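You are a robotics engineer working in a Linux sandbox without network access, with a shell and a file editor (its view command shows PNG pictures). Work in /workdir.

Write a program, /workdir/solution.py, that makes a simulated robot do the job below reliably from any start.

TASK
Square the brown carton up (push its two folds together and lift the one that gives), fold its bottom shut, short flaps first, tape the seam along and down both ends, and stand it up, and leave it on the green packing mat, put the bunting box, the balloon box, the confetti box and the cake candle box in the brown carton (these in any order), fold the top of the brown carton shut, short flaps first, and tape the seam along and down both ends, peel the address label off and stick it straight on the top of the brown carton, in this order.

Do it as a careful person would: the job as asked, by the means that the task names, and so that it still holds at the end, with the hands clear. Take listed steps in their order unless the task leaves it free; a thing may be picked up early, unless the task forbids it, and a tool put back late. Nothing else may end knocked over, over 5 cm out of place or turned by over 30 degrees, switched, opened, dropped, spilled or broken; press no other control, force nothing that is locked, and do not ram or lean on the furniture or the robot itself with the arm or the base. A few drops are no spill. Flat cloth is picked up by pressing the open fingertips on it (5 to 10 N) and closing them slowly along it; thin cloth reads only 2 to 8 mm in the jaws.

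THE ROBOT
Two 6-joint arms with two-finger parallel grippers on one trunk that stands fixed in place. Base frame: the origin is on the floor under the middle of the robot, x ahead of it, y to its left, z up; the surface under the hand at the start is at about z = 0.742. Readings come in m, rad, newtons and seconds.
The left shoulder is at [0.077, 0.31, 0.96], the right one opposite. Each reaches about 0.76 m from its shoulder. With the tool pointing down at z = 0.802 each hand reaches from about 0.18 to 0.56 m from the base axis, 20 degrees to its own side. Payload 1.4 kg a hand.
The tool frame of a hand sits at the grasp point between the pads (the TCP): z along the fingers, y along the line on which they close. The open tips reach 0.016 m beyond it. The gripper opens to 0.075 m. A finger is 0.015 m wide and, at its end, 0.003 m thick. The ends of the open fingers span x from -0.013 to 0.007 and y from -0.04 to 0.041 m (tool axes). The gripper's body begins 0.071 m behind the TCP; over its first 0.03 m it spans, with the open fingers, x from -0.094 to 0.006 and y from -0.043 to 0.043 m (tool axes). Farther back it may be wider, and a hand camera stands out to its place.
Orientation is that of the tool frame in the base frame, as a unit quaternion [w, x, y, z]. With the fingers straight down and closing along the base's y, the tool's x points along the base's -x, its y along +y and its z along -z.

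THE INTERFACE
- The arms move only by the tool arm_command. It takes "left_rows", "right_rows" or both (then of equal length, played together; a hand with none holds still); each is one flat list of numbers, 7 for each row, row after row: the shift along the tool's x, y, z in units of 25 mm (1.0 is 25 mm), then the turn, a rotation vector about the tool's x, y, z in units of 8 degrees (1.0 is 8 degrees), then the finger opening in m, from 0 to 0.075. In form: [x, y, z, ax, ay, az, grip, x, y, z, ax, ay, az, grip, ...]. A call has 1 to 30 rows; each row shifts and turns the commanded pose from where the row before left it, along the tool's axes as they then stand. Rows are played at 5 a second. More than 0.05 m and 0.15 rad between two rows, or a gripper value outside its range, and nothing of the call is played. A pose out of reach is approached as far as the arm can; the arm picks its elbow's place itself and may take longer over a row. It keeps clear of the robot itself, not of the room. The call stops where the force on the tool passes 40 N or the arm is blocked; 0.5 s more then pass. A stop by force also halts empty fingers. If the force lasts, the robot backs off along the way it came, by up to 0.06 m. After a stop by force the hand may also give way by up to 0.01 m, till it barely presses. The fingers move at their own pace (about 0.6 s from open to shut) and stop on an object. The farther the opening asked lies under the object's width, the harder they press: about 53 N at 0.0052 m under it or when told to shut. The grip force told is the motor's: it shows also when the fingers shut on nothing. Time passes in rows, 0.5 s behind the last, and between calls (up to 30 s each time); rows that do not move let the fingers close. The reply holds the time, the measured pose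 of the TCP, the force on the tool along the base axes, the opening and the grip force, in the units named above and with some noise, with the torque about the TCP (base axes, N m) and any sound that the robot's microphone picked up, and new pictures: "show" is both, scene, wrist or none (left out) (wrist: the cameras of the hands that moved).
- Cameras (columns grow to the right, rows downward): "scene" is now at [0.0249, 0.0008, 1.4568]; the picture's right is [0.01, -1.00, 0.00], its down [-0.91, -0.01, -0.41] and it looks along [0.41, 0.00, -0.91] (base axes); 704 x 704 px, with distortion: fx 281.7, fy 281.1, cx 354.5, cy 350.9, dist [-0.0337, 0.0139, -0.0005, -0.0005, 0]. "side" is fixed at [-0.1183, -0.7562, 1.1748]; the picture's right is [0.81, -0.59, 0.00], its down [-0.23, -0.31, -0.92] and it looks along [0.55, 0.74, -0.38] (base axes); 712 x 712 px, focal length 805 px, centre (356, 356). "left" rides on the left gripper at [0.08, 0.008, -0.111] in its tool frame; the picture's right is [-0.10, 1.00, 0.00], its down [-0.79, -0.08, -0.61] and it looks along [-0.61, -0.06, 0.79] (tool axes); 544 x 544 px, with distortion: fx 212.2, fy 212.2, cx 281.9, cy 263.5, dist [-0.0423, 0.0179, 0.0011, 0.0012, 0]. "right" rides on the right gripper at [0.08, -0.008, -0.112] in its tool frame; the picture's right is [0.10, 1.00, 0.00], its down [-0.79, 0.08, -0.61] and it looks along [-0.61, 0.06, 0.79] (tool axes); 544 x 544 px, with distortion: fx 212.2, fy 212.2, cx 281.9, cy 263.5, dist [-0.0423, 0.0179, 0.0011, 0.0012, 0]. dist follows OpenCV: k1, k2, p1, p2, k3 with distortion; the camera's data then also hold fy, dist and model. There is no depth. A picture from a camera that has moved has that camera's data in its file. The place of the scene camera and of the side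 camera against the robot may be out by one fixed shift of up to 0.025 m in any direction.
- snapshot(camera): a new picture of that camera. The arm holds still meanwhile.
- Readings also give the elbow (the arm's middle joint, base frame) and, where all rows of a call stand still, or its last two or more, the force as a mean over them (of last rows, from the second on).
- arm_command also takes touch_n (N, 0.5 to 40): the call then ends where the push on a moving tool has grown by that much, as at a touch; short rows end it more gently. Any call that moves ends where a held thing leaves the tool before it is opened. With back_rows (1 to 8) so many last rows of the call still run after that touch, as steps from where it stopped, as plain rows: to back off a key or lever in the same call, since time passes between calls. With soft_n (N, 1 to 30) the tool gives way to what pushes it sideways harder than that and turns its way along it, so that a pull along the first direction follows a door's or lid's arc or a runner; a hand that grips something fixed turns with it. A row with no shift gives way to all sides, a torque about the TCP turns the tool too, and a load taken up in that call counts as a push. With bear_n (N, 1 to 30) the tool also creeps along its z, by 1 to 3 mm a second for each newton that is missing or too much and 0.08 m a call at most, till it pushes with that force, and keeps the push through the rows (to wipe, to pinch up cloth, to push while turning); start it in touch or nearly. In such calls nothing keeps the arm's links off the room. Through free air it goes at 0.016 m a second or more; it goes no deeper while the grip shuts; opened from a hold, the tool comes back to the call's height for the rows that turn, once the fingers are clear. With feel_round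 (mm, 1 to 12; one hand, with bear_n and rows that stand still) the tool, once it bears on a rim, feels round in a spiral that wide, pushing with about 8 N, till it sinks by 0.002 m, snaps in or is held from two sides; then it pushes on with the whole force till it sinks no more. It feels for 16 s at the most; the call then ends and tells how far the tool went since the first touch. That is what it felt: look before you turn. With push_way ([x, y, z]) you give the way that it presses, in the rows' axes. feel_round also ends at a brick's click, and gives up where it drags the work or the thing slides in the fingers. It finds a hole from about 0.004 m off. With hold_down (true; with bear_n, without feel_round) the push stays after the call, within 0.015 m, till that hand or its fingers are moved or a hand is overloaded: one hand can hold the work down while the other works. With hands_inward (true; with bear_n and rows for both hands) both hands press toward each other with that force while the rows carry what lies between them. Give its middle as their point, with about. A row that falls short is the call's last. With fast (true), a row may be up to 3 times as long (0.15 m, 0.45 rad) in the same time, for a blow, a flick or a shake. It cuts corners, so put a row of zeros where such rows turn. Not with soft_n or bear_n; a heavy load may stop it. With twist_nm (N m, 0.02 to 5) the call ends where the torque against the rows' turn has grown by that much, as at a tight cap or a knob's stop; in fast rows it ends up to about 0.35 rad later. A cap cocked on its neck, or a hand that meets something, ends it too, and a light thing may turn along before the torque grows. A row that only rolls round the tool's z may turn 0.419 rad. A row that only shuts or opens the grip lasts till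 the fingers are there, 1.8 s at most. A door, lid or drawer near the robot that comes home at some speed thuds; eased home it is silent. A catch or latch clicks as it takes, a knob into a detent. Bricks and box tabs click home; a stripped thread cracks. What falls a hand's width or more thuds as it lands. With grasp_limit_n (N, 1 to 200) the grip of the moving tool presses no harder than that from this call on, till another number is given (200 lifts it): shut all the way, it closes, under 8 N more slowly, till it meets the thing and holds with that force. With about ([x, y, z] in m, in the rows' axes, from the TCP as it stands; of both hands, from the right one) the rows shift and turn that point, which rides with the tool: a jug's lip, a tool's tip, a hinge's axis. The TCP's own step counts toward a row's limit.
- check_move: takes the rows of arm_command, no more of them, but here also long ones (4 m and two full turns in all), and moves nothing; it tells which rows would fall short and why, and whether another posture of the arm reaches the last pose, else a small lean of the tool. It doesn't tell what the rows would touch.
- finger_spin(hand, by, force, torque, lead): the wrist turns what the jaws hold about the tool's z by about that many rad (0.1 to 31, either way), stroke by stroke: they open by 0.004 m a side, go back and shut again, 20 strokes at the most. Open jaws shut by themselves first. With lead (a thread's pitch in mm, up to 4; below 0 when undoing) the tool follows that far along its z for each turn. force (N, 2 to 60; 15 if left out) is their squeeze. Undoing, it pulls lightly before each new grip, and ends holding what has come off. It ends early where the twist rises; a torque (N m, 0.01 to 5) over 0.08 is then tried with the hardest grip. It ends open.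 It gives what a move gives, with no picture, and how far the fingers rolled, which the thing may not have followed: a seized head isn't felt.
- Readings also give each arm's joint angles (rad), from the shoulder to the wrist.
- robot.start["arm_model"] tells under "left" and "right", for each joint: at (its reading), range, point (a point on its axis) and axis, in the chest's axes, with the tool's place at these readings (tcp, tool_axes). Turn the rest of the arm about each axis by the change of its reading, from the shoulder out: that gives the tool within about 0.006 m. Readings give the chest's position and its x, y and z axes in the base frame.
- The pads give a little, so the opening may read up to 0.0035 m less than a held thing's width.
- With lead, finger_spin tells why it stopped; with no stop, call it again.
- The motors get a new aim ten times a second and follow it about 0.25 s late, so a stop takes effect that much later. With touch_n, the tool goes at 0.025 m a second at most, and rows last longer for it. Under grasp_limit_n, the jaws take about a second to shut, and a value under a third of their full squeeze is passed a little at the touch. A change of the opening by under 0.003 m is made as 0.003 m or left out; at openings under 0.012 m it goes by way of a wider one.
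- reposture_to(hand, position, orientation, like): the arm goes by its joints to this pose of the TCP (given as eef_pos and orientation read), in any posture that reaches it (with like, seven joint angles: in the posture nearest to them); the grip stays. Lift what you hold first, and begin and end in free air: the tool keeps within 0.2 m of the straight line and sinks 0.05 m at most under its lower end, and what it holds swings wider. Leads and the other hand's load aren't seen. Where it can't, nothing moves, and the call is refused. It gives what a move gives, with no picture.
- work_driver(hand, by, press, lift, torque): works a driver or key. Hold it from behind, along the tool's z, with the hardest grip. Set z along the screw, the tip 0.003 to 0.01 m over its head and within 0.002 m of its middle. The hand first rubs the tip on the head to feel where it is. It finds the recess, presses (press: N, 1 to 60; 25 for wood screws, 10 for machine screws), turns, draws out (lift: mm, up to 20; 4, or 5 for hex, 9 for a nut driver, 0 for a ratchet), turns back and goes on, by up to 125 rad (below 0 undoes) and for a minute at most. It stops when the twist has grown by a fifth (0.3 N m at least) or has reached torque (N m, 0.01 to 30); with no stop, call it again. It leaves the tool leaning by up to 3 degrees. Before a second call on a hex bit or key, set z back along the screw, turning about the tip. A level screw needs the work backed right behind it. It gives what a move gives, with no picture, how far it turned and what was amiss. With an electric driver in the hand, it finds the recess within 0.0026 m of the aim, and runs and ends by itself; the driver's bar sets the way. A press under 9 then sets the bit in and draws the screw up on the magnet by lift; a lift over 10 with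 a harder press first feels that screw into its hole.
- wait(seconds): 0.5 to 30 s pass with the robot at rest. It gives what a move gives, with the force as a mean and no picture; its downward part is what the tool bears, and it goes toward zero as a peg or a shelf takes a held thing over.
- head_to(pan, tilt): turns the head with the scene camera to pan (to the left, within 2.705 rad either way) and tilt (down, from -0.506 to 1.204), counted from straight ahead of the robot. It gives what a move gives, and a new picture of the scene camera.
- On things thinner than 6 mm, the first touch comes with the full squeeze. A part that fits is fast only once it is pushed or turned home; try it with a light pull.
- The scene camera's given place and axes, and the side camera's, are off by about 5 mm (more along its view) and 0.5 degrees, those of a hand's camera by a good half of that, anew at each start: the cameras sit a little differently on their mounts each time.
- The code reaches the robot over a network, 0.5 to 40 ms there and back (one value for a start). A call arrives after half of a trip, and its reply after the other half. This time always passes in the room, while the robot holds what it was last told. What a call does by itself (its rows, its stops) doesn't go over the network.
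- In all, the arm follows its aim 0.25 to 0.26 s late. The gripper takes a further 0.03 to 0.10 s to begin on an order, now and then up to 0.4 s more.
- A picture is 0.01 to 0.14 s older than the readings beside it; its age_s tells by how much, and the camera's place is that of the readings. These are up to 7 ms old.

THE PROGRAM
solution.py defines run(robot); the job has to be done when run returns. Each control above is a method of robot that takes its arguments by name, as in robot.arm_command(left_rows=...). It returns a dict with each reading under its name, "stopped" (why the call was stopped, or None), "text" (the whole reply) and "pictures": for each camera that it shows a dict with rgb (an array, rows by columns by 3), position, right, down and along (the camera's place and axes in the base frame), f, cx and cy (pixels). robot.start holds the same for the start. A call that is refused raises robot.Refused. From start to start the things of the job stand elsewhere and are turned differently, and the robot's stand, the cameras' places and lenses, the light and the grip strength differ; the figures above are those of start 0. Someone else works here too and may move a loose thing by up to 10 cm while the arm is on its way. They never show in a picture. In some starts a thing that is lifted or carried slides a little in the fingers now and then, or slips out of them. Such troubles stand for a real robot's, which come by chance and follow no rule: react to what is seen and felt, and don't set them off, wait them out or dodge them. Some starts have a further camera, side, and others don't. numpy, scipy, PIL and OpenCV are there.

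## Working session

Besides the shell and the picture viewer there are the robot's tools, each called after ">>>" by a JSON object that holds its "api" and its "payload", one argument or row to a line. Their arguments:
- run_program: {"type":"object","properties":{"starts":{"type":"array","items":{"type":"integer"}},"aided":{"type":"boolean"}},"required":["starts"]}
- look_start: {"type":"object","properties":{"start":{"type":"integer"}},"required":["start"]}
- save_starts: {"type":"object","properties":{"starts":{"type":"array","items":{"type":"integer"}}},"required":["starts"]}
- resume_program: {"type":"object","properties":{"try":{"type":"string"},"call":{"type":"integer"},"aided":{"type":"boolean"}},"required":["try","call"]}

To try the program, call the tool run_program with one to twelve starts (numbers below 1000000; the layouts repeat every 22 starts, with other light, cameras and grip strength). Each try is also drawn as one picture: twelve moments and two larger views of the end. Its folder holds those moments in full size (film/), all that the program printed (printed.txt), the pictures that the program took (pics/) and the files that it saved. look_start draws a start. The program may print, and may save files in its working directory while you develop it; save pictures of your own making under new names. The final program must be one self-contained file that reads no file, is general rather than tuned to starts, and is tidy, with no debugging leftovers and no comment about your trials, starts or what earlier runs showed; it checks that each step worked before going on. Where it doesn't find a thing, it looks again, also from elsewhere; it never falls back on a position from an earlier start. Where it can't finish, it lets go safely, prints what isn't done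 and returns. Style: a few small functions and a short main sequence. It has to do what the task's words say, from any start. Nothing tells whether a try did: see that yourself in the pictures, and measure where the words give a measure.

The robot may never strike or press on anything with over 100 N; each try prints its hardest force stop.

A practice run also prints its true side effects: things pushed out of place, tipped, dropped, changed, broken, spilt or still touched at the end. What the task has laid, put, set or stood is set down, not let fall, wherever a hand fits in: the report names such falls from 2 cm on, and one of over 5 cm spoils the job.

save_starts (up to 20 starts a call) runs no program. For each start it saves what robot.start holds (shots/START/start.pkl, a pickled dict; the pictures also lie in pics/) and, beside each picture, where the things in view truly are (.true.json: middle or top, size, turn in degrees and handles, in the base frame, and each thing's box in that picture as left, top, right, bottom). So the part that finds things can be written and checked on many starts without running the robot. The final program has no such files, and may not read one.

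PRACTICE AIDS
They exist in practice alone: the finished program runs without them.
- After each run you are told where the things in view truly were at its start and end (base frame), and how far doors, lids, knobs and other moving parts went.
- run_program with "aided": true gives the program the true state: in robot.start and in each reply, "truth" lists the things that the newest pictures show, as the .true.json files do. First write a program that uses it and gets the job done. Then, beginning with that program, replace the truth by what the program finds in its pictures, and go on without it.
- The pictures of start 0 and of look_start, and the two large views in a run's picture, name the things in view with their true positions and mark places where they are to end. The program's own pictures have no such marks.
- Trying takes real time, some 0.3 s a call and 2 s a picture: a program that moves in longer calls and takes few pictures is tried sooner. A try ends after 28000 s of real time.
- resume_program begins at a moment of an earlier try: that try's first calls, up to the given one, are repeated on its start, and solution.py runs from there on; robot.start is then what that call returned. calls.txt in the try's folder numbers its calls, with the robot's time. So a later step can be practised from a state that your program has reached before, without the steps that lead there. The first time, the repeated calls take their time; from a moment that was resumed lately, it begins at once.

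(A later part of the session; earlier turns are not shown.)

```bash
cd /workdir; cat src/c_move.py src/d_plan.py
```

```text
# ---------------------------------------------------------------- moving

class Hand:
    """One arm: its last commanded pose, and what is known of how its readings differ from the truth."""

    def __init__(self, side, reply):
        self.side, self.s = side, SIDE[side]
        self.read(reply)
        self.aim, self.grip, self.trim = self.reading, OPEN, np.zeros(3)
        self.hold()
        self.error, self.doubt = ERROR_MEAN.copy(), np.diag(ERROR_SPREAD**2)

    def hold(self, load=np.zeros((0, 4)), weight=0.0, centre=0 * Z):
        """Note what the hand holds: balls that fill it, its weight and its centre of gravity, in the tool's axes."""
        self.load, self.weight, self.centre = load, weight, centre

    def read(self, reply):
        w, x, y, z = reply[self.side + "_orientation"]
        self.reading = np.array(reply[self.side + "_eef_pos"]), Rotation.from_quat([x, y, z, w]).as_matrix()
        self.force = np.array(reply.get(self.side + "_mean force", reply[self.side + "_contact_force"]))
        self.torque, self.opening = np.array(reply[self.side + "_wrist_torque"]), reply[self.side + "_opening"]
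        self.squeeze = reply[self.side + "_finger_force"]

    def offset(self, pose, terms=16):
        return error_terms(self.side, *pose)[:, :terms] @ self.error[:terms]

    def to_true(self, pose):
        e = self.offset(pose)
        return pose[0] + e[:3], rot(e[3:]) @ pose[1]

    def to_reading(self, pose):
        guess = pose
        for _ in range(2):
            e = self.offset(guess)
            guess = pose[0] - e[:3], rot(-e[3:]) @ pose[1]
        return guess

    def learn(self, H, seen, noise):
        gain = self.doubt @ H.T @ np.linalg.inv(H @ self.doubt @ H.T + noise)
        self.error = self.error + gain @ (seen - H @ self.error)
        self.doubt = self.doubt - gain @ H @ self.doubt

    def room(self, pose):
        return joints_for(self.side, *self.to_reading(pose))[1]

    def body(self, pose):
        """Balls that fill the arm, the hand and what it holds."""
        held = np.column_stack([pose[0] + self.load[:, :3] @ pose[1].T, self.load[:, 3]])
        return np.vstack([balls(self.side, pose[:2], pose[2] if len(pose) > 2 else self.grip), held])

    @property
    def pose(self):
        return self.to_true(self.reading)

    def command(self, pose):
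        """What to aim at so that the hand comes to this pose while it exerts the pose's force there."""
        p, R = self.to_reading(pose[:2])
        wrench = self.weight * np.r_[Z, cross(R @ self.centre, Z)]
        if len(pose) > 3:
            wrench += np.r_[pose[3], cross(R[:, 2] * TIP, pose[3])] if len(pose[3]) == 3 else pose[3]
        if wrench.any():
            q = joints_for(self.side, p, R)[0]
            _, _, P, A = chain(self.side, q)
            p, R = chain(self.side, q + (GIVE + FLEX) * (cross(A, p - P) @ wrench[:3] + A @ wrench[3:]))[:2]
        return p + self.trim, R


class Rig:
    """The robot, with absolute moves in the frame in which the head camera sees the mat."""

    def __init__(self, robot):
        self.robot, self.reply = robot, robot.start
        self.left, self.right = self.hands = [Hand(side, robot.start) for side in SIDE]
        self.mat, self.things = None, {}

    def call(self, name, **args):
        self.reply = getattr(self.robot, name)(**args)
        for hand in self.hands:
            if hand.side + "_eef_pos" in self.reply:
                hand.read(self.reply)
        return self.reply

    def play(self, tracks, **options):
        """Play one (pose as read, opening) a row for each hand; tell whether something stopped it."""
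        length = max(len(track) for track in tracks.values())
        tracks = {hand: track + track[-1:] * (length - len(track)) for hand, track in tracks.items()}
        for first in range(0, length, 30):
            parts, args = {hand: track[first:first + 30] for hand, track in tracks.items()}, {}
            for hand, part in parts.items():
                (p, R), rows = hand.aim, []
                for (p1, R1), grip in part:
                    rows += [*(R.T @ (p1 - p) / 0.025), *(rotvec(R.T @ R1) / (8 * DEG)), grip]
                    p, R = p1, R1
                args[hand.side + "_rows"] = [float(v) for v in rows]
            reply = self.call("arm_command", **args, **options)
            stopped = reply["stopped"] or ("out of reach" if "out of reach" in reply["text"] else None)
            for hand, part in parts.items():
                if stopped and "measured one" in stopped:
                    hand.aim = hand.reading
                elif stopped:
                    poses = [hand.aim] + [pose for pose, _ in part]
                    fine = [between(a, b, t) for a, b in zip(poses, poses[1:]) for t in np.linspace(0, 1, 11)]
                    hand.aim = min(fine, key=lambda pose: gap(pose, hand.reading))
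                else:
                    hand.aim = part[-1][0]
                hand.grip = part[-1][1]
            if stopped:
                return stopped
        return None

    def move(self, paths, speed=0.2, turn=0.7, rest=0, **options):
        """Lead each hand through its waypoints (position, axes[, opening]), in step with the other."""
        legs = max(len(path) for path in paths.values())
        tracks = {hand: [] for hand in paths}
        last = {hand: (hand.aim, hand.grip) for hand in paths}
        for leg in range(legs):
            ends = {hand: (hand.command(path[leg]), path[leg][2] if len(path[leg]) > 2 else last[hand][1])
                    if leg < len(path) else last[hand] for hand, path in paths.items()}
            rows = max(rows_needed(last[hand][0], ends[hand][0], speed, turn) for hand in paths)
            for hand in paths:
                tracks[hand] += [(between(last[hand][0], ends[hand][0], (n + 1) / rows), ends[hand][1])
                                 for n in range(rows)]
            last = ends
        for hand, track in tracks.items():
            if min(joints_for(hand.side, *pose)[1] for pose, _ in track) < 0:
                raise Failed(f"a move of the {hand.side} hand is out of reach")
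            track += track[-1:] * rest
        return self.play(tracks, **options)

    def swing(self, goals, **options):
        """Bring each hand to its pose by turning all joints evenly."""
        tracks = {}
        for hand, goal in goals.items():
            if hand.room(goal[:2]) < 0:
                raise Failed(f"a pose of the {hand.side} hand is out of reach")
            hand.trim = np.zeros(3)
            grip = goal[2] if len(goal) > 2 else hand.grip
            tracks[hand] = [(pose, grip) for pose in sweep(hand.side, hand.aim, hand.command(goal))]
        return self.play(tracks, **options)

    def travel(self, hand, goal, blocks=()):
        """Bring a hand to a pose, round the things, these blocks and the other hand."""
        other = self.other(hand)
        vias = route(hand, goal, [*self.things.values(), *blocks], other.body(other.pose))
        hand.trim = np.zeros(3)
        aims = [hand.aim] + [hand.command(pose) for pose in [*vias, goal]]
        track = [(pose, goal[2]) for a, b in zip(aims, aims[1:]) for pose in sweep(hand.side, a, b)]
        if self.play({hand: track}):
            raise Failed(f"the {hand.side} hand was stopped on its way")

    def other(self, hand):
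        return self.right if hand is self.left else self.left

    def settle(self, poses, within=0.001, speed=0.1):
        """Go to poses in free air, and take out what the soft joints leave of the way."""
        for _ in range(4):
            self.move({hand: [pose] for hand, pose in poses.items()}, speed=speed, rest=1)
            misses = {hand: pose[0] - hand.pose[0] for hand, pose in poses.items()}
            if max(np.linalg.norm(miss) for miss in misses.values()) < within:
                break
            for hand, miss in misses.items():
                hand.trim = np.clip(hand.trim + 0.9 * miss, -0.04, 0.04)

    def grip(self, hand, opening, **options):
        self.play({hand: [(hand.aim, opening)] * 2}, **options)
        return hand.opening

    def look(self, hand):
        """A picture of the hand's camera, placed by the mat where that shows; the arm's errors are learnt from it."""
        raw, pivot = Camera(self.call("snapshot", camera=hand.side)["pictures"][hand.side]), hand.reading[0]
        H = error_terms(hand.side, *hand.reading)
        slack = np.r_[[0.0008] * 3, [0.3 * DEG] * 3]
        spread = np.sqrt(np.diag(H @ hand.doubt @ H.T) + slack**2)
        known = H @ hand.error
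        cam = raw.moved(known, pivot)
        fit = fit_to_mat(cam, self.mat, pivot + known[:3], 3 * spread, rough=spread[3:].max() > DEG)
        if fit is None or (abs(fit[0]) > 5 * spread).any():
            return cam
        hand.learn(H, known + fit[0], fit[1] + np.diag(slack**2))
        return cam.moved(fit[0], pivot + known[:3])


def gap(a, b):
    return np.linalg.norm(a[0] - b[0]) + 0.1 * np.linalg.norm(a[1] - b[1])


def sweep(side, a, b, pace=1.0):
    """Poses from a to b with all joints turning evenly, each within one row's reach of the last."""
    q0, q1 = joints_for(side, *a)[0], joints_for(side, *b)[0]
    poses = [chain(side, q0 + (q1 - q0) * t)[:2] for t in np.linspace(0, 1, 9)]
    rows = int(np.ceil(8 / pace * max(max(np.linalg.norm(b[0] - a[0]) / 0.042, np.linalg.norm(rotvec(a[1].T @ b[1])) / 0.135)
                                      for a, b in zip(poses, poses[1:])) + 1e-6))
    return [chain(side, q0 + (q1 - q0) * (n + 1) / rows)[:2] for n in range(rows)]


def rows_needed(a, b, speed, turn):
    return int(max(1, np.ceil(np.linalg.norm(b[0] - a[0]) / (0.2 * speed) - 0.02),
                   np.ceil(np.linalg.norm(rotvec(a[1].T @ b[1])) / (0.2 * turn) - 0.02)))


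def parked(hand):
    return V(0.2, 0.5 * hand.s, 0.99), rot(hand.s * 0.5 * Z) @ DOWN


def calibrate(rig):
    """Show each hand's camera the mat from several postures."""
    views = [(-0.07, 0.17, 0.17, -10, 25, 0), (-0.09, 0.10, 0.14, -75, 25, 20), (-0.12, 0.03, 0.13, -20, 5, -25),
             (-0.11, 0.14, 0.14, 50, 25, 25), (-0.02, 0.20, 0.15, -70, 20, -25), (-0.08, 0.12, 0.2, -30, 40, 0)]
    for hand in rig.hands:
        for x, y, z, yaw, pitch, roll in views:
            R = rot(hand.s * yaw * DEG * Z) @ rot(-pitch * DEG * Y) @ rot(hand.s * roll * DEG * X) @ DOWN
            p = rig.mat + V(x, hand.s * y, z)
            while hand.room((p, R)) < 0.1 and p[0] > 0.25:
                p = p - 0.02 * X
            if hand.room((p, R)) > 0.05:
                rig.swing({hand: (p, R)})
                rig.look(hand)
        rig.swing({hand: parked(hand)})


# ---------------------------------------------------------------- choosing poses

def level(yaw):
    return V(np.cos(yaw), np.sin(yaw), 0)


def bearing(d):
    return np.arctan2(d[1], d[0])


def lean(yaw, pitch, camera=0):
    """Tool axes: fingers toward yaw and pitch below level; the camera under them (0), left (90) or right (-90)."""
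    z, left = level(yaw * DEG) * np.cos(pitch * DEG) - Z * np.sin(pitch * DEG), level((yaw + 90) * DEG)
    return frame(z, cross(left, z) * np.cos(camera * DEG) + left * np.sin(camera * DEG))


def tips(p, R, opening=0.0):
    """The pose that has the middle of the fingertips at p."""
    return p - R[:, 2] * TIP, R, opening


def low_tip(p, R, opening):
    """The pose that has the lower finger's tip at p."""
    return tips(p + R[:, 1] * np.sign(R[2, 1]) * (opening / 2 + 0.0015), R, opening)


def apart(a, b):
    return (np.linalg.norm(a[:, None, :3] - b[None, :, :3], axis=2) - a[:, None, 3] - b[None, :, 3]).min()


def room_at(hand, pose, blocks, other=None):
    """The room that a pose leaves to the joints' limits and to the things around (m, roughly)."""
    room = joints_for(hand.side, *pose[:2])[1]
    if room < 0.03:
        return room - 1
    body = hand.body(pose)
    return min(0.15 * room, PLINTH.clearance(body), TABLE.clearance(body[10:]) + 0.004,
               1.0 if other is None else apart(body, other), *[block.clearance(body) for block in blocks])


def margin(hand, path, blocks=(), other=None, floor=-1.0):
    least = 1.0
    for n, pose in enumerate(path):
        least = min(least, room_at(hand, pose, blocks, None if other is None else other[min(n, len(other) - 1)]))
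        if least < floor:
            break
    return least


def overhead(hand, x=0.36, y=0.42):
    return V(x, y * hand.s, 1.2), lean(-20 * hand.s, 25), 0.0


def route(hand, goal, blocks, other):
    """The poses by which to swing to the goal so that the way is short and keeps clear."""
    nodes, grip = [hand.pose, goal[:2]], goal[2]
    for p, R in nodes[:2]:
        back, out = -0.05 * R[:, 2], 0.08 * hand.s * Y
        nodes += [(p + step, R) for step in (0.05 * Z, 0.12 * Z, 0.2 * Z, back, back + 0.08 * Z, out + 0.08 * Z, out + 0.16 * Z)]
    nodes += [parked(hand), (V(0.33, 0.3 * hand.s, 1.06), lean(0, 55)), (V(0.3, 0.45 * hand.s, 0.98), lean(0, 55)),
              overhead(hand)[:2], overhead(hand, 0.44, 0.08)[:2]]
    nodes = nodes[:2] + [node for node in nodes[2:] if hand.room(node) > 0.05]
    ends = min(room_at(hand, (*nodes[0], hand.grip), blocks, other), room_at(hand, goal, blocks, other), 0.003)
    queue, done = [(0.0, 0, (0,), True)], set()
    while queue:
        cost, last, way, checked = heapq.heappop(queue)
        if last in done:
            continue
        if not checked:
            rooms = np.array([room_at(hand, (*pose, grip), blocks, other) for pose in sweep(hand.side, nodes[way[-2]], nodes[last], 0.6)])
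            if rooms.min() > ends - 0.006:
                heapq.heappush(queue, (cost + (np.maximum(0, 0.03 - rooms) ** 2).sum() * 4000, last, way, True))
        elif last == 1:
            return [nodes[n] for n in way[1:-1]]
        else:
            done.add(last)
            for n in set(range(len(nodes))) - done:
                heapq.heappush(queue, (cost + 0.3 + 5 * gap(nodes[last], nodes[n]), n, way + (n,), False))
    raise Failed(f"the {hand.side} hand finds no free way")


def choose(hand, options, blocks=(), other=None, enough=0.025):
    """The first of these paths that leaves enough room, or else the one that leaves most."""
    best, most = None, -np.inf
    for path in options:
        room = margin(hand, path, blocks, other, most)
        if room > most:
            best, most = path, room
        if most >= enough:
            break
    say('   choose', hand.side, '%.3f' % most, best[0][1][:, 2], best[0][1][:, 0], why(hand,best,blocks,other) if most<0.015 else '')  # DEV
    if most < -0.01:
        raise Failed(f"there is no room for the {hand.side} hand")
    return best


def bodies(hand, path):
    return [hand.body(pose) for pose in path]


def leanings(hand, p, pitches=(60, 50, 70, 40), turns=(0, 20, -20, 40, -40)):
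    """Easy tool axes for touching the point p from above."""
    ahead = bearing(p - shoulder(hand.side)) / DEG
    return [lean(ahead - hand.s * turn, pitch) for turn in turns for pitch in pitches]


def raised(pose, height):
    return (pose[0] + height * Z, *pose[1:])


def pushing(pose, force):
    return (*pose[:3], force)


def backed(pose, distance, opening=None):
    return pose[0] - pose[1][:, 2] * distance, pose[1], pose[2] if opening is None else opening


def choose_hand(rig, ways, blocks, hands, enough=0.025):
    """The hand, and the path of those that ways offers for it, that leave most room."""
    offers = []
    for hand in hands:
        with contextlib.suppress(Failed):
            path = choose(hand, ways(hand), blocks, enough=enough)
            offers.append((min(margin(hand, path, blocks), enough) - 0.01 * gap(hand.pose, path[0]), hand, path))
    if not offers:
        raise Failed("neither hand has room")
    return max(offers, key=lambda offer: offer[0])[1:]


def park(rig, hand, carton):
    if gap(hand.pose, parked(hand)) > 0.03:
        rig.travel(hand, (*parked(hand), hand.grip), carton.blocks())
```

```bash
cd /workdir; cat src/e_carton.py src/f_see.py src/g_handle.py
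```

```text
# ---------------------------------------------------------------- the carton

LONG, WIDE, TALL, BOARD, FLAP = 0.21, 0.15, 0.101, 0.0035, 0.076
WALLS = ("front", "right", "back", "left")
BOTTOM, TOP = -1, 1


class Carton:
    """The carton: the middle of its front wall's inside, its axes (along, bottom to top, front to back) and its folds."""

    def __init__(self, p, R, skew=2 * DEG, flaps=None):
        self.p, self.R, self.skew = np.asarray(p, float), R, skew
        self.flaps = flaps or {(wall, end): 0.0 for wall in WALLS for end in (BOTTOM, TOP)}

    def but(self, **changes):
        other = copy.copy(self)
        other.flaps = dict(self.flaps)
        vars(other).update(changes)
        return other

    def spot(self, u, v, w):
        return self.p + self.R @ V(u, v, w)

    @property
    def middle(self):
        return self.spot(WIDE / 2 * np.cos(self.skew), 0, WIDE / 2 * np.sin(self.skew))

    @property
    def top(self):
        return self.middle + (TALL + BOARD) / 2 * Z

    def placed(self, middle, R):
        return self.but(p=middle - R @ self.R.T @ (self.middle - self.p), R=R)

    def wall(self, name):
        """The wall as a block: its x runs round the carton, its z points inward."""
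        side, k = WIDE * V(np.cos(self.skew), 0, np.sin(self.skew)), WALLS.index(name)
        corners = [-X * LONG / 2, X * LONG / 2, X * LONG / 2 + side, -X * LONG / 2 + side]
        a, b = corners[k], corners[(k + 1) % 4]
        along = unit(b - a)
        inward = cross(along, Y)
        return Block(self.spot(*((a + b) / 2 - inward * BOARD / 2)), self.R @ np.column_stack([along, Y, inward]),
                     V(np.linalg.norm(b - a) / 2, TALL / 2 - BOARD * (k % 2), BOARD / 2))

    def facing(self, way):
        return min(WALLS, key=lambda name: self.wall(name).R[:, 2] @ way)

    @property
    def seam(self):
        """The way along the carton that leads to the robot's left."""
        return self.R[:, 0] * np.sign(self.R[1, 0])

    @property
    def near(self):
        return self.facing(cross(Z, self.seam))

    @property
    def far(self):
        return self.facing(cross(self.seam, Z))

    def folded(self, name, angle):
        return self.but(flaps={**self.flaps, (name, self.upper): angle})

    @property
    def rigid(self):
        """Whether shut flaps at one end keep it square."""
        return any(min(self.flaps[wall, end] for wall in WALLS) > 85 * DEG for end in (BOTTOM, TOP))

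    @property
    def upper(self):
        return TOP if self.R[2, 1] > 0 else BOTTOM

    def on_flap(self, name, end, angle=None):
        """The middle of the flap's crease, the way to its free edge, and the way that it folds."""
        wall, angle = self.wall(name), self.flaps[name, end] if angle is None else angle
        out, inward = wall.R[:, 1] * end, wall.R[:, 2]
        return (wall.p + out * wall.half[1], out * np.cos(angle) + inward * np.sin(angle),
                inward * np.cos(angle) - out * np.sin(angle))

    def flap(self, name, end):
        crease, out, inward = self.on_flap(name, end)
        return Block(crease + out * FLAP / 2, np.column_stack([cross(out, inward), out, inward]),
                     V(self.wall(name).half[0] - 0.003, FLAP / 2, BOARD / 2))

    def blocks(self):
        return [self.wall(name) for name in WALLS] + [self.flap(*key) for key in self.flaps]


# ---------------------------------------------------------------- fitting models to a picture

HUES = {"carton": (15, 41, 0.2), "red": (345, 372, 0.42), "bunting box": (315, 350, 0.14), "cake candle box": (200, 240, 0.25),
        "balloon box": (85, 142, 0.18), "confetti box": (43, 62, 0.35), "mat": (146, 178, 0.22)}
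EDGES = np.array([a + (b - a) * np.linspace(0, 1, 13)[:, None] for a, b in product(CORNERS, CORNERS) if (b - a).sum() == abs(b - a).sum() == 2])


class View:
    """What a picture shows of colours and edges, but for the parts that the given balls hide."""

    def __init__(self, cam, hiding=()):
        self.cam, hidden = cam, np.zeros(cam.image.shape[:2], np.uint8)
        self.hue, self.strength, self.light = cv2.split(cv2.cvtColor(cv2.GaussianBlur(cam.image, (0, 0), 0.6), cv2.COLOR_RGB2HSV))
        for *p, radius in hiding:
            depth = (p - cam.p) @ cam.R[:, 2]
            if depth > 0.15:
                cv2.circle(hidden, cam.pixel(p).astype(int).tolist(), int(cam.f[0] * (radius + 0.012) / depth * 1.2), 1, -1)
        self.dark = (self.light < 0.53) & (self.strength < np.where(abs(self.hue - 235) < 45, 0.38, 0.15))
        self.bare = hidden == 0
        shade = np.log(cv2.GaussianBlur(cam.image, (0, 0), 0.7) + 0.1)
        steep = np.hypot(cv2.Sobel(shade, -1, 1, 0), cv2.Sobel(shade, -1, 0, 1)).mean(2) / 8
        self.edges = (steep / (steep + 0.08) - 0.2).astype(np.float32) * self.bare

    def coloured(self, name):
        if name == "dark":
            return self.dark & self.bare
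        low, high, least = HUES[name]
        return ((self.hue - low) % 360 < high - low) & (self.strength > least) & ~self.dark & self.bare

    def patch(self, name, zone):
        """The convex outline, filled, of the largest patch of this colour within the zone, or None."""
        mask = self.coloured(name) & zone
        count, parts = cv2.connectedComponents(cv2.morphologyEx(mask.astype(np.uint8), cv2.MORPH_CLOSE, np.ones((5, 5))))
        sizes = np.bincount(parts[mask], minlength=count + 1)
        if sizes.max() < 40:
            return None
        outline = cv2.convexHull(cv2.findNonZero((parts == sizes.argmax()).astype(np.uint8)))
        return cv2.fillConvexPoly(np.zeros(mask.shape, np.uint8), outline, 1) > 0

    def votes(self, mask, unknown=False):
        return (np.where(mask, 1, -1) * (self.bare & ~(unknown & ~mask))).astype(np.float32)

    def cover(self, votes, solids):
        """The sum of the votes under the outlines of these convex solids."""
        outlines = [cv2.convexHull((self.cam.pixel(points) * 16).clip(-1e5, 1e5).astype(np.int32)) for points in solids]
        every = np.vstack(outlines)[:, 0] // 16
        (left, top), (right, bottom) = np.maximum(every.min(0) - 1, 0), every.max(0).clip(0) + 3
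        votes = votes[top:bottom, left:right]
        canvas = np.zeros(votes.shape, np.uint8)
        for outline in outlines if votes.size else ():
            cv2.fillConvexPoly(canvas, outline - np.int32([left, top]) * 16, 255, cv2.LINE_AA, 4)
        return float((canvas * votes).sum()) / 255

    def along_edges(self, blocks):
        """How well the edges of these blocks, as far as they don't hide each other, lie on the picture's edges."""
        P = np.concatenate([block.points(EDGES[block.half[abs(EDGES[:, 0] - EDGES[:, 1]).argmax(1)] > 0.005]) for block in blocks])
        uv, rays = self.cam.pixel(P), ((P[:, 1:] + P[:, :-1]) / 2 - self.cam.p).reshape(-1, 3)
        seen = np.ones(len(rays), bool)
        for block in blocks:
            d, eye = block.R.T @ rays.T + 1e-9, ((self.cam.p - block.p) @ block.R)[:, None]
            middle, half = -eye / d, block.half[:, None] / abs(d)
            enter = (middle - half).max(0)
            seen &= (enter > (middle + half).min(0)) | (enter > 0.999)
        values = np.nan_to_num(sample(self.edges, (uv[:, 1:] + uv[:, :-1]) / 2)) * np.linalg.norm(np.diff(uv, axis=1), axis=2)
        return float(values.ravel() @ seen)

    def match(self, votes, blocks, weight=4):
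        return self.cover(votes, [block.points(CORNERS) for block in blocks]) + weight * self.along_edges(blocks)


def search(score, spread, rounds=24, count=40):
    """The numbers, within some spreads of zero, that score best: each round draws new ones round the last round's best."""
    chance, mean, cov = np.random.default_rng(0), np.zeros(len(spread)), np.diag(np.square(spread))
    for _ in range(rounds):
        tries = np.vstack([mean, chance.multivariate_normal(mean, cov, count)])
        best = tries[np.argsort([-score(x) for x in tries])[:count // 5]]
        mean, cov = best.mean(0), 0.6 * cov + 0.4 * (best - mean).T @ (best - mean) / len(best)
    return mean


def best_place(view, mask, height, score, yaws):
    """The point at this height and the axes that score best, starting from the middle of the mask."""
    p = view.cam.on_level(np.argwhere(mask).mean(0)[::-1], height)
    yaw = max(yaws * DEG, key=lambda yaw: score(p, rot(yaw * Z)))
    x = search(lambda x: score(p + (x[0], x[1], 0), rot((yaw + x[2]) * Z)), (0.008, 0.008, 0.12), 16, 30)
    return p + (x[0], x[1], 0), rot((yaw + x[2]) * Z)


# ---------------------------------------------------------------- finding the things

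BOXES = {"cake candle box": V(0.085, 0.045, 0.022), "bunting box": V(0.1, 0.052, 0.03),
         "balloon box": V(0.08, 0.05, 0.036), "confetti box": V(0.07, 0.05, 0.035)}
FEEDER, LABEL, GUN_SIZE = V(0.118, 0.12, 0.075), V(0.114, 0.076), V(0.307, 0.125, 0.058)
BOARD_LEAN = 28 * DEG
RING = np.array([(np.cos(a), np.sin(a), z) for a in np.arange(20) * np.pi / 10 for z in (-1, 1)])
GUN_PARTS = (CORNERS * (0.0624, 0.009, 0.013) + (-0.088, -0.0146, 0.0046), RING * (0.034, 0.034, 0) + (0.0363, 0.0106, 0.0264),
             RING * (0.0536, 0.0536, 0.024) + (0.0363, 0.0106, 0.0033))


def table_zone(cam, mat, low=(-0.22, -0.66), high=(0.42, 0.66)):
    """The pixels that show this part of the table."""
    rows, columns = cam.image.shape[:2]
    rays = cam.ray(np.stack(np.meshgrid(np.arange(2.0, columns, 4), np.arange(2.0, rows, 4)), -1))
    P = (cam.p + rays * (mat[2] - cam.p[2]) / np.minimum(rays[..., 2:], -1e-3) - mat)[..., :2]
    return cv2.resize(((P > low) & (P < high)).all(2).astype(np.uint8), (columns, rows), interpolation=cv2.INTER_NEAREST) > 0


def find_mat(cam):
    """The middle of the mat's top, going by the camera's given place, or None."""
    mask = View(cam).coloured("mat") & table_zone(cam, V(0.5, 0, TABLE_TOP), (-0.3, -0.45), (0.35, 0.45))
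    P = cam.on_level(np.argwhere(cv2.erode(mask.astype(np.uint8), np.ones((2, 2))))[:, ::-1] - 0.5, MAT_TOP) if mask.sum() > 800 else []
    return np.percentile(P, (0.5, 99.5), axis=0).mean(0) if len(P) > 300 else None


def find_block(view, colour, size, zone, yaws=np.arange(-90, 90, 15), more=lambda block: []):
    """The block of this size and colour that lies on the table, or None; more gives further blocks that show their edges with it."""
    mask = view.patch(colour, zone)
    if mask is None:
        return None
    votes = view.votes(mask, view.dark)

    def score(p, R):
        block = Block(p, R, size / 2)
        return view.cover(votes, [block.points(CORNERS)]) + 4 * view.along_edges([block, *more(block)])

    block = Block(*best_place(view, mask, TABLE_TOP + size[2] / 2, score, yaws), size / 2)
    shown, agreed = (view.cover(v, [block.points(CORNERS)]) for v in (abs(votes), votes))
    view.quality = agreed / max(shown, mask.sum())  # DEV
    return block if agreed > 0.4 * max(shown, mask.sum()) else None


def label_on(feeder):
    return Block(feeder.points(V(-0.44, 0, 1.01)), feeder.R, V(*LABEL / 2, 0.0002))


def find_feeder(view, zone):
    """The label feeder, its x along the label from the end that stands out, or None."""
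    return find_block(view, "dark", FEEDER, zone, np.arange(-180, 180, 4), lambda feeder: [label_on(feeder)])


def find_gun(view, zone):
    """The gun as it lies on its side, found by its red handle and hub and its roll of tape, or None."""
    red, origin = view.coloured("red") & zone, V(-0.03, -0.003, 0.012)
    red = cv2.morphologyEx(red.astype(np.uint8), cv2.MORPH_OPEN, np.ones((3, 3))) > 0
    if red.sum() < 100:
        return None
    reds, wholes = view.votes(view.coloured("red"), view.dark), view.votes(view.coloured("red") | view.coloured("carton"), view.dark)

    def score(p, R):
        handle, hub, roll = [p + (points - origin) @ R.T for points in GUN_PARTS]
        return view.cover(reds, [handle, hub]) + view.cover(wholes, [handle, roll])

    p, R = best_place(view, red, TABLE_TOP + GUN_SIZE[2] / 2 + origin[2], score, np.arange(-180, 180, 12))
    view.quality = score(p, R) / red.sum()  # DEV
    return Block(p - R @ origin, R, GUN_SIZE / 2) if score(p, R) > 1.5 * red.sum() else None


def find_board(view, mat):
    """The board that leans behind the mat, placed by its brown drawings; without them, the room where it could be."""
    brown = view.coloured("carton") & (view.strength > 0.27)
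    _, parts, stats, _ = cv2.connectedComponentsWithStats(brown.astype(np.uint8))
    elsewhere = np.unique(parts[~table_zone(view.cam, mat, (0.165, -0.42), (1.2, 0.5)) | cv2.dilate(view.coloured("red").astype(np.uint8), np.ones((5, 5))) > 0])
    pixels = np.argwhere(~np.isin(parts, elsewhere) & (stats[parts, cv2.CC_STAT_AREA] > 30))[:, ::-1] * 1.0
    R, foot, width = rot(BOARD_LEAN * Y), mat + V(0.175, 0, 0), 0.26
    if len(pixels) > 300:
        foot[0] = np.percentile(view.cam.on_level(pixels, TABLE_TOP + 0.017)[:, 0], 0.5) - 0.012
        rays = view.cam.ray(pixels)
        across = view.cam.p[1] + rays[:, 1] * ((foot - view.cam.p) @ R[:, 0]) / (rays @ R[:, 0])
        foot[1], width = np.percentile(across, (1, 99)).mean(), 0.22
    return Block(foot + R @ V(0.01, 0, 0.15), R, V(0.01, width, 0.15))


def fit_carton(view, guess, flaps, unknown, far=False):
    """The carton near guess that fits the picture best, with these flaps free to bend; with far, it may be well off."""
    votes, rigid = view.votes(view.coloured("carton"), unknown | view.dark), guess.rigid
    spread = np.r_[V(0.05, 0.05, 0.3) if far else V(0.008, 0.008, 0.05), 0.14 * (not rigid), [0.2] * len(flaps)]

    def varied(x):
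        bent = {key: min(guess.flaps[key] + angle, 92 * DEG) for key, angle in zip(flaps, x[4:])}
        carton = guess.but(skew=max(guess.skew + x[3], 2 * DEG), flaps={**guess.flaps, **bent})
        return carton.placed(V(*(guess.middle[:2] + x[:2]), carton.middle[2]), rot(x[2] * Z) @ guess.R)

    def score(x):
        return view.match(votes, varied(x).blocks()) - 6 * np.square(x / np.maximum(spread, 1e-6))[3:].sum()

    return varied(search(score, spread, 30, 40))


# ---------------------------------------------------------------- handling the carton by a flap

def turning(carton, goal, angle, height):
    """The steps by which the carton is lifted, turned by angle about its length and set down like goal."""
    rest = rotvec(goal.R @ (rot(carton.seam * angle) @ carton.R).T)
    return [carton, *[carton.placed(V(*(carton.middle + (goal.middle - carton.middle) * t)[:2], height),
                                    rot(rest * t) @ rot(carton.seam * angle * t) @ carton.R)
                      for t in np.linspace(0, 1, int(abs(angle) / 0.39) + 4)], goal]


def take_flap(rig, steps, name, end, hands, grips, dip=0.0):
    """Pinch a long flap so that the hand can go through the steps; grips offers where along it, how far out and how slanting.

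    With dip, the hand comes turned ahead by that much about the crease."""
    first, flaps = steps[0], [step.flap(name, end) for step in steps]
    crease, out, inward = first.on_flap(name, end)

    def ways(hand):
        for (along, radius, swing), side in product(grips(hand), (1, -1)):
            z = -out * np.cos(swing * DEG) - hand.s * first.seam * np.sin(swing * DEG)
            p, R = crease + out * radius + first.seam * along, frame(z, cross(inward, z) * side)
            poses = [(flap.p + flap.R @ flaps[0].R.T @ (p - flaps[0].p), flap.R @ flaps[0].R.T @ R, 0.0) for flap in flaps]
            poses[0], opening = (p, rot(first.seam * dip) @ R, 0.0), 0.03 + 0.04 * dip
            yield [backed(poses[0], 0.05, opening), backed(poses[0], 0, opening), *poses, backed(poses[-1], 0.045, 0.03)]

    hand, path = choose_hand(rig, ways, list(rig.things.values()), hands)
    park(rig, rig.other(hand), first)
    rig.travel(hand, path[0], first.blocks())
    rig.move({hand: path[1:2]}, speed=0.1)
    rig.grip(hand, 0.0, grasp_limit_n=35)
    say('   pinch', hand.opening)  # DEV
    return hand, path[2:]


def lead(rig, hand, path):
    """Go through the path with the pinched flap, and let go."""
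    rig.move({hand: path[:-1]}, speed=0.08, turn=0.4, rest=1)
    rig.grip(hand, 0.03)
    rig.move({hand: path[-1:]}, speed=0.1)


def take_near_flap(rig, steps, hands):
    carton = steps[0]
    return take_flap(rig, steps, carton.near, carton.upper, hands,
                     lambda hand: [(hand.s * 0.05, 0.058, swing) for swing in (45, 35, 55)])


def slide(rig, carton, goal):
    """Draw the standing carton to goal by its near flap."""
    lead(rig, *take_near_flap(rig, turning(carton, goal, 0, carton.middle[2] + 0.003), rig.hands))
```

```bash
cd /workdir; cat src/h_square.py src/i_flaps.py src/j_gun.py
```

```text
# ---------------------------------------------------------------- squaring the carton up

LYING = np.column_stack([-Y, X, Z])


def raise_flap(rig, carton):
    """Slip a fingertip between the two layers and bend the upper flap up, to bare the lower one."""
    u, v, _ = carton.R.T
    yaw, things = bearing(v) / DEG, list(rig.things.values())
    hand = rig.right if yaw > -15 else rig.left
    holder = rig.other(hand)

    def lift(R):
        arc = [pushing(low_tip(carton.spot(0.085, -0.0365 - FLAP * np.cos(a), 0.0027 + FLAP * np.sin(a)), R, OPEN),
                       5 * (np.cos(a) * Z + np.sin(a) * v) * (a > 0)) for a in np.linspace(0, 60, 7) * DEG]
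        return [low_tip(carton.spot(0.085, -0.139, 0.0027), R, OPEN)] + arc

    path = choose(hand, [lift(lean(yaw - hand.s * turn, pitch, 90 * hand.s)) for pitch in (38, 32)
                         for turn in (10, 0, 20, -10, 30, -20, 40, 50, 60)], things, enough=0.02)
    holds = [[tips(carton.spot(0.09 - holder.s * 0.055, -0.02, 0.01), R)]
             for R in leanings(holder, carton.middle, turns=(20, 40, 60, 0, 80), pitches=(60, 50, 45))]
    hold = choose(holder, [way * len(path) for way in holds], things, bodies(hand, path), enough=0.015)[0]
    rig.travel(holder, raised(hold, 0.03), carton.blocks())
    rig.travel(hand, raised(path[0], 0.03), carton.blocks())
    rig.move({holder: [hold, pushing(hold, -16 * Z)], hand: [raised(path[0], 0.008)]}, speed=0.08)
    rig.settle({hand: path[0]}, within=0.0007)
    rig.move({hand: [path[1]]}, speed=0.03)
    rig.move({hand: path[2:]}, speed=0.07, rest=1)
    rig.move({hand: [(path[-1][0] - 0.04 * v + 0.02 * Z, *path[-1][1:3])], holder: [hold, raised(hold, 0.06)]}, speed=0.1)


def shift(rig, carton, goal):
    """Draw the lying carton over the mat, by its raised flap, to lie like goal."""
    along = np.clip((carton.middle - carton.wall("back").p) @ carton.seam, -0.05, 0.05)
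    lead(rig, *take_flap(rig, turning(carton, goal, 0, carton.middle[2] + 0.012), "back", BOTTOM, rig.hands,
                         lambda hand: [(along, 0.056, swing) for swing in (0, 20, -20, 40, -40, 60, -60)]))


def upend(rig, carton, goal):
    """Stand the lying carton up like goal, by the upper one of the flaps that point toward the robot."""
    name, steps = carton.facing(Z), turning(carton, goal, 90 * DEG, rig.mat[2] + 0.17)
    dip = max(0.0, carton.flaps[name, goal.upper] + 28 * DEG)
    lead(rig, *take_flap(rig, steps[:1] + steps[1 + int(dip / 0.2):], name, goal.upper, rig.hands,
                         lambda hand: [(hand.s * (LONG / 2 - 0.02), 0.045, swing) for swing in (80, 65, 95, 50) if dip < 0.15]
                         + [(hand.s * along, 0.058, swing) for along in (0.03, 0) for swing in (45, 55, 35)], dip))


def fold_walls(rig, carton, angle):
    """Hold the lower layer down, push the free fold toward the other and lift it along its arc up to angle."""
    left, right = rig.hands
    (u, v, _), things = carton.R.T, list(rig.things.values())
    flat = carton.skew < 20 * DEG
    pins = [tips(carton.spot(0.074 if flat else -0.035, -0.098, 0.001), lean(bearing(v) / DEG - turn, 38, 90))
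            for turn in ((15, 10, 20) if flat else (5, 15, 25))]
    before, pin = choose(left, [[backed(pin, 0.055), pin] for pin in pins], things, enough=0.015)

    def on_wall(a, R, off=0.0):
        along, out = u * np.cos(a) + Z * np.sin(a), u * np.sin(a) - Z * np.cos(a)
        return tips(carton.spot(LONG / 2, 0, 0) + along * 0.135 + out * (0.006 + off), R)

    def arc(R):
        angles = np.linspace(max(carton.skew, 8 * DEG), angle, 12)
        start = [tips(carton.spot(0.275, 0, -0.0005), R), pushing(tips(carton.spot(0.249, 0, -0.0005), R), -4 * u)]
        if not flat:
            start = [raised(on_wall(carton.skew, R, 0.01), -0.0)] * 2
            start[0] = (start[0][0] + 0.04 * u, R, 0.0)
        return start + [pushing(on_wall(a, R), 3.5 * (Z * np.cos(a) - u * np.sin(a))) for a in angles]

    path = choose(right, [arc(rot(Z * turn * DEG) @ frame(-Z * np.sin(pitch * DEG) - u * np.cos(pitch * DEG), -v))
                          for pitch in ((50, 45) if flat else (35, 40)) for turn in (0, -20, -40)], things, bodies(left, [pin]))
    rig.travel(right, raised(path[0], 0.02), carton.blocks())
    rig.travel(left, before, carton.blocks())
    rig.move({left: [raised(pin, 0.005), pin, pushing(pin, -15 * Z + 3 * v)]}, speed=0.08)
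    rig.settle({right: path[0]})
    rig.move({right: path[1:]}, speed=0.07, rest=1)
    tell(rig, 'folded')  # DEV
    back = np.linspace(angle, max(angle - 72 * DEG, 15 * DEG), 7)
    rig.move({right: [on_wall(a, path[0][1]) for a in back] + [(on_wall(back[-1], path[0][1])[0] + 0.05 * u, path[0][1])]}, speed=0.1)
    rig.move({left: [pin, raised(pin, 0.005), before]}, speed=0.1)


def lay_over(rig, carton, goal):
    """Lay the carton, which stands on its open flaps, on its far wall like goal.

    Held between two fingertips near its upper near edge, it hangs aslant, and comes down on that wall."""
    edge, things = goal.flap(goal.facing(-Z), TOP), list(rig.things.values())
    edge = edge.p + edge.R[:, 1] * FLAP / 2
    steps = [carton, *[goal.placed(edge + rot(-a * goal.seam) @ (goal.middle - edge) + lift * Z, rot(-a * goal.seam) @ goal.R)
                       for a, lift in zip(V(40, 40, 30, 20, 10, 0) * DEG, (0.015, 0, 0, 0, 0, 0))]]
    spot = (0.048 * cross(Z, carton.seam) + 0.027 * Z) @ carton.R

    def squeeze(hand, turn, pitch):
        way = []
        for step in steps:
            inward = -hand.s * step.seam
            p = step.middle + step.R @ spot - inward * (LONG / 2 + BOARD + 0.002)
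            z = lean(bearing(inward) / DEG + hand.s * turn, pitch)[:, 2]
            way.append(pushing(tips(p, frame(z, hand.s * unit(cross(z, inward)) - 0.5 * inward)), 11 * inward + 0.5 * Z))
        return [(way[0][0] - 0.03 * unit(way[0][3]), *way[0][1:3]), *way, (way[-1][0] - 0.03 * unit(way[-1][3]), *way[-1][1:3])]

    paths = {hand: choose(hand, [squeeze(hand, *way) for way in product((22, 28, 16), (25, 32))], things) for hand in rig.hands}
    for hand in rig.hands:
        rig.travel(hand, paths[hand][0], carton.blocks())
    rig.settle({hand: path[0] for hand, path in paths.items()}, within=0.002)
    rig.move({hand: [path[1][:3], path[1]] for hand, path in paths.items()}, speed=0.05, rest=1)
    tell(rig, 'squeezed')  # DEV
    rig.move({hand: path[2:3] for hand, path in paths.items()}, speed=0.05, rest=3)
    tell(rig, 'hanging')  # DEV
    rig.move({hand: path[3:-1] for hand, path in paths.items()}, speed=0.06, rest=1)
    tell(rig, 'down')  # DEV
    rig.move({hand: [path[-2][:3], path[-1]] for hand, path in paths.items()}, speed=0.05)


# ---------------------------------------------------------------- folding the flaps

def standing(heading, end):
    """The axes of a carton that stands with this end up and its seam along heading."""
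    u = -level(heading)
    return np.column_stack([u, end * Z, cross(u, end * Z)])


def on_flap(carton, name, angle, R, aside, radius=0.055, off=0.0):
    """The pose in which the shut fingertips hold this upper flap at angle, from outside."""
    crease, out, inward = carton.on_flap(name, carton.upper, angle)
    torque = np.clip(0.5 * (angle - carton.flaps[name, carton.upper]), 0, 0.27) * (off == 0)
    return pushing(tips(crease + aside + out * radius - inward * (BOARD / 2 + 0.003 + off), R), inward * torque / radius)


def stroke(rig, carton, hand, last, insets, hold, lever):
    """Push this hand's short flap in up to the angle last, at one of these distances from the near wall.

    The other hand, in the pose hold, answers the level part of the push lever times over."""
    s, square, holder = carton.seam, carton.but(skew=90 * DEG), rig.other(hand)
    name, yaw = carton.facing(hand.s * s), bearing(-hand.s * s) / DEG
    blocks = [*rig.things.values(), *[square.flap(wall, carton.upper) for wall in ("front", "back")]]
    first = carton.flaps[name, carton.upper]

    def arc(turn, steepest, inset):
        def at(now, a, off=0.0):
            across = now.wall(name).R[:, 0] * np.sign(now.wall(name).R[0, 0])
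            R = lean(yaw + hand.s * turn, np.interp(a / DEG, (70, 120), (35, steepest)))
            return on_flap(now, name, a, R, across * (inset - WIDE / 2), np.interp(a / DEG, (60, 100), (0.06, 0.052)), off)
        return [at(carton, first, 0.025), at(carton, first, 0.001), *[at(square, a) for a in np.linspace(first + 0.15, last, 9)]]

    path = choose(hand, [arc(*way) for way in product((0, 15, 30), (58, 50), insets)], blocks, [holder.body(holder.pose)], enough=0.006)
    rig.travel(hand, path[0][:3], carton.blocks())
    rig.settle({hand: path[0][:3]}, within=0.002)
    answers = [pushing(hold, hold[3] - lever * pose[3] * (1, 1, 0) * (pose[3] @ s * hand.s < 0)) for pose in path[1:]]
    rig.move({hand: path[1:], holder: answers}, speed=0.06, turn=0.5, rest=1)
    rig.move({hand: [pose[:3] for pose in path[-2:-7:-1]] + [backed(raised(path[-6], 0.015), 0.04)], holder: [hold]}, speed=0.12)
    return carton.folded(name, min(last - 29 * DEG, 72 * DEG))


def fold_right(rig, carton):
    """Fold the right short flap while the left hand holds the near flap.

    A first stroke creases it close to the held corner, where the push can't shear the walls."""
    left, hold = take_near_flap(rig, [carton], [rig.left])
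    carton = stroke(rig, carton, rig.right, 55 * DEG, [0.023], pushing(hold[0], -2 * Z), 1)
    stroke(rig, carton, rig.right, 120 * DEG, (0.075, 0.09), pushing(hold[0], -2 * Z), 1)
    lead(rig, left, hold)


def fold_left(rig, carton):
    """Fold the left short flap, while the right hand straddles its wall and holds its flap down in the carton, which locks it square."""
    s, right = carton.seam, rig.right
    crease = carton.on_flap(carton.facing(-s), carton.upper)[0] + 0.03 * cross(Z, s)

    def straddle(R):
        return [tips(crease + 0.016 * s + 0.045 * Z, R, 0.05), tips(crease + 0.016 * s - 0.008 * Z, R, 0.05),
                pushing(tips(crease + 0.023 * s - 0.026 * Z, R, 0.05), -5 * Z)]

    path = choose(right, [straddle(lean(bearing(s) / DEG - 90, pitch)) for pitch in (85, 75, 95)],
                  [carton.flap(wall, carton.upper) for wall in ("front", "back")], enough=0.006)
    rig.travel(right, path[0], carton.blocks())
    rig.settle({right: path[0]}, within=0.002)
    rig.move({right: path[1:]}, speed=0.06)
    tell(rig, 'braced')  # DEV
    stroke(rig, carton, rig.left, 120 * DEG, (0.06, 0.075), path[-1], 1.4)
    rig.move({right: path[1::-1]}, speed=0.1)


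def tuck(rig, carton):
    """Hold both short flaps down with the open right hand, and crease the near flap over them."""
    s, right = carton.seam, rig.right
    steps = [carton.folded(carton.near, a) for a in np.r_[np.linspace(carton.flaps[carton.near, carton.upper], 72 * DEG, 7), 42 * DEG]]
    left, fold = take_flap(rig, steps, carton.near, carton.upper, [rig.left],
                           lambda hand: [(LONG / 2 - 0.02, 0.056, swing) for swing in (85, 75, 95)])
    spot = carton.middle + (TALL / 2 - BOARD / 2) * Z + 0.03 * cross(s, Z)

    def press(R):
        return [tips(spot + 0.05 * Z, R, OPEN), pushing(tips(spot - 0.006 * Z, R, OPEN), -6 * Z)]

    path = choose(right, [press(lean(bearing(s) / DEG - 90, pitch)) for pitch in (80, 72, 65)],
                  [step.flap(wall, carton.upper) for step in steps for wall in ("front", "back")], bodies(left, fold[-3:-2]), enough=0.006)
    rig.travel(right, path[0], carton.blocks())
    rig.settle({right: path[0]})
    rig.move({right: path[1:]}, speed=0.05, rest=1)
    tell(rig, 'pressed')  # DEV
    rig.move({left: fold[:-2]}, speed=0.08, turn=0.4, rest=10)
    tell(rig, 'tucked')  # DEV
    rig.move({right: path[:1]}, speed=0.1)
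    lead(rig, left, fold[-2:])
    return steps[-1]


def fold_long(rig, carton):
    """Shut the near flap and then the far one, and leave the left hand's fingers on the two of them."""
    left, right = rig.hands
    s, things = carton.seam, list(rig.things.values())
    yaw = bearing(s) / DEG

    def arc(name, R, along):
        start = carton.flaps[name, carton.upper]
        return [on_flap(carton, name, start, R, along * s, 0.06, off=0.025)] + [
            on_flap(carton, name, a, R, along * s, 0.06) for a in np.linspace(start, 90 * DEG, int(4 - start / 0.3) + 5)]

    hook = choose(left, [arc(carton.far, lean(yaw - 180 + turn, pitch), LONG / 2 - 0.025)
                         for turn in (0, 10, 20) for pitch in (30, 22)], things)
    push = choose(right, [arc(carton.near, lean(yaw - 90 + turn, pitch), along)
                          for along in (0.0, -0.02) for turn in (25, 40, 10) for pitch in (50, 60)], things, bodies(left, hook), enough=0.012)
    rig.travel(right, push[0][:3], carton.blocks())
    rig.move({right: push[1:] + [pushing(push[-1], -16 * Z)]}, speed=0.06, rest=1)
    carton = carton.folded(carton.near, 90 * DEG)
    rig.travel(left, hook[0][:3], carton.blocks())
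    rig.move({left: hook[1:]}, speed=0.06, rest=1)
    tell(rig, 'long in')  # DEV
    hold = tips(carton.middle + (TALL / 2 + 0.005) * Z + (LONG / 2 - 0.025) * s, hook[0][1], 0.034)
    rig.move({left: [raised(hold, 0.003), pushing(hold, -12 * Z)]}, speed=0.02, rest=2)
    rig.move({right: [backed(push[-1], 0.06)]}, speed=0.1)
    return carton.folded(carton.far, 90 * DEG)


# ---------------------------------------------------------------- the tape gun

ROLLER, ROLLER_RADIUS, HANDLE, GUN_WEIGHT = V(0.1415, -0.0505, 0), 0.012, V(-0.045, -0.0175, -0.004), 3.9
GUN_CENTRE = V(0.02, -0.005, 0)
GUN = np.array([(f, -0.0175, 0, 0.019) for f in (-0.138, -0.11, -0.08, -0.05, -0.02)]
               + [(0.04 + 0.03 * np.cos(a), 0.008 + 0.03 * np.sin(a), 0, 0.029) for a in np.arange(8) * np.pi / 4]
               + [(f, l, z, 0.014) for f, l in ((0.1415, -0.0505), (0.115, -0.03)) for z in (-0.014, 0.014)])


def lying_gun(handle, yaw):
    R = rot(yaw * Z)
    return Block(handle - R @ HANDLE, R, V(0.1535, 0.0625, 0.029))


def take_gun(rig, blocks, facing, then=()):
    """Grip the lying gun's handle from above, the fingers' slope toward its nose (0) or its end (180)."""
    hand, gun = rig.right, rig.things.pop("gun")

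    def ways():
        for pitch in (90, 80, 70, 60, 50) if facing == 0 else (90,):
            R = lean(facing, pitch)
            poses = [(g.p + g.R @ (HANDLE - 0.025 * X * (facing == 0)), g.R @ R, 0.05) for g in (gun, *then)]
            yield [raised(poses[0], 0.06), *poses]

    path = choose(hand, ways(), [*rig.things.values(), *blocks])
    rig.travel(hand, path[0], [gun, *blocks])
    rig.settle({hand: raised(path[1], 0.045)}, within=0.002)
    rig.move({hand: path[1:2]}, speed=0.08, rest=1)
    rig.grip(hand, 0.0, grasp_limit_n=200)
    say('   gun grip', hand.opening)  # DEV
    p, R = path[1][:2]
    hand.hold(np.column_stack([(gun.p + GUN[:, :3] @ gun.R.T - p) @ R, GUN[:, 3]]), GUN_WEIGHT, (gun.p + gun.R @ GUN_CENTRE - p) @ R)
    return [(*pose[:2], 0.0) for pose in path[1:]], ((p - gun.p) @ gun.R, gun.R.T @ R)


def lay_gun(rig, pose, gun):
    hand = rig.right
    hand.hold()
    rig.move({hand: [pose]}, speed=0.04, rest=1)
    rig.grip(hand, 0.05)
    rig.move({hand: [raised((*pose[:2], 0.05), 0.06)]}, speed=0.1)
    rig.things["gun"] = gun


def turn_gun(rig, blocks, handle, yaw):
    """Lay the gun with its handle at this place and its nose toward yaw."""
    gun = rig.things["gun"]
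    start, first = gun.p + gun.R @ HANDLE, bearing(gun.R[:, 0])
    steps = [lying_gun(start + (handle - start) * t, first + (yaw - first) * t) for t in np.linspace(0, 1, 7)]
    path, _ = take_gun(rig, blocks, 0, steps[1:])
    rig.move({rig.right: [raised(pose, 0.012) for pose in path]}, speed=0.08, turn=0.5)
    lay_gun(rig, path[-1], steps[-1])


def gun_pose(grip, roller, s, rise, force=0 * Z):
    """The hand's pose that has the roller at a point and pressing with a force, and the handle leading along s and raised by rise degrees."""
    nose, left = -s * np.cos(rise * DEG) - Z * np.sin(rise * DEG), Z * np.cos(rise * DEG) - s * np.sin(rise * DEG)
    G = np.column_stack([nose, left, cross(nose, left)])
    p = roller + G @ (grip[0] - ROLLER)
    return p, G @ grip[1], 0.0, np.r_[force, cross(roller - p, force)]


def tape(rig, carton, depth=0.068):
    """Roll one strip up the right wall, along the seam and down the left wall; the left hand starts on the two long flaps."""
    left, right = rig.hands
    s, top, blocks, things = carton.seam, carton.top, carton.blocks(), list(rig.things.values())
    end, r, force = LONG / 2 + BOARD, ROLLER_RADIUS, 4.5
    gun, facing = rig.things["gun"], left.pose[1]

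    def hold(along, force, height=0.004):
        return pushing(tips(top + along * s + height * Z, facing, 0.034), -force * Z)

    def roll(along, height, rise, onward=0.0, down=0.0):
        return gun_pose(grip, top + along * s + height * Z, s, rise, force * (onward * s - down * Z))

    def last_wall(rise):
        return [roll(end - 0.012, r, rise, 0, 1), roll(end + 0.002, r, rise, 0, 0.7), roll(end + 0.011, 0.008, rise, 0, 0.35),
                roll(end + r + 0.002, -0.003, rise), roll(end + r, -0.01, rise, -1), roll(end + r, -depth - 0.005, rise, -1),
                roll(end + r + 0.02, -depth, rise)]

    rig.move({left: [hold(0.08, 9), hold(0, 9), hold(0, 20)]}, speed=0.06)
    lying, grip = take_gun(rig, blocks, 180)
    rig.move({right: [raised(lying[0], 0.1)]}, speed=0.1)
    ready = roll(-end - 0.04, -depth, 90)
    rig.travel(right, ready[:3], blocks)
    rig.settle({right: ready}, within=0.002)
    rig.move({right: [roll(-end - r, -depth, 95), roll(-end - r, -depth, 95, 1)]}, speed=0.04, rest=2)
    rig.move({right: [roll(-end - r, 0, 90, 1), roll(-end - 0.008, 0.009, 88, 0.7, 0.35), roll(0.008 - end, r, 84, 0.25, 0.7),
                      roll(0.03 - end, r, 75, 0, 1)]}, speed=0.04)
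    rig.move({right: [roll(-0.04, r, 70, 0, 1), roll(0, r, 70, 0, 1.4)], left: [hold(0.05, 9), hold(0.095, 9)]}, speed=0.04)
    rig.move({left: [hold(0.1, 0, 0.01), hold(0.2, 0)]}, speed=0.1)
    rig.travel(left, overhead(left), blocks)
    finish = choose(right, [last_wall(rise) for rise in (22, 27, 32)], things, enough=0.02)
    rig.move({right: finish[:1]}, speed=0.04)
    spots = [top + along * s + 0.055 * cross(Z, s) + 0.003 * Z for along in (0, -0.03)]
    above, press = choose(left, [[raised(tips(spot, lean(yaw, pitch)), h) for h in (0.04, 0)]
                                 for spot, pitch, yaw in product(spots, (45, 55), (-30, -15, -45))], (), [np.vstack(bodies(right, finish))])
    rig.travel(left, above, blocks)
    rig.move({left: [press, pushing(press, -18 * Z)]}, speed=0.06, rest=1)
    rig.move({right: finish[1:]}, speed=0.04)
    rig.move({left: [press, above]}, speed=0.1)
    rig.travel(left, overhead(left), blocks)
    rig.move({right: [roll(end + 0.045, -depth - 0.005, 52), roll(end + 0.05, 0.07, 55), roll(0, 0.07, 65)]}, speed=0.1)
    rig.travel(right, raised(lying[0], 0.06), blocks)
    rig.move({right: [raised(lying[0], 0.004)]}, speed=0.06)
    lay_gun(rig, lying[0], gun)
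```

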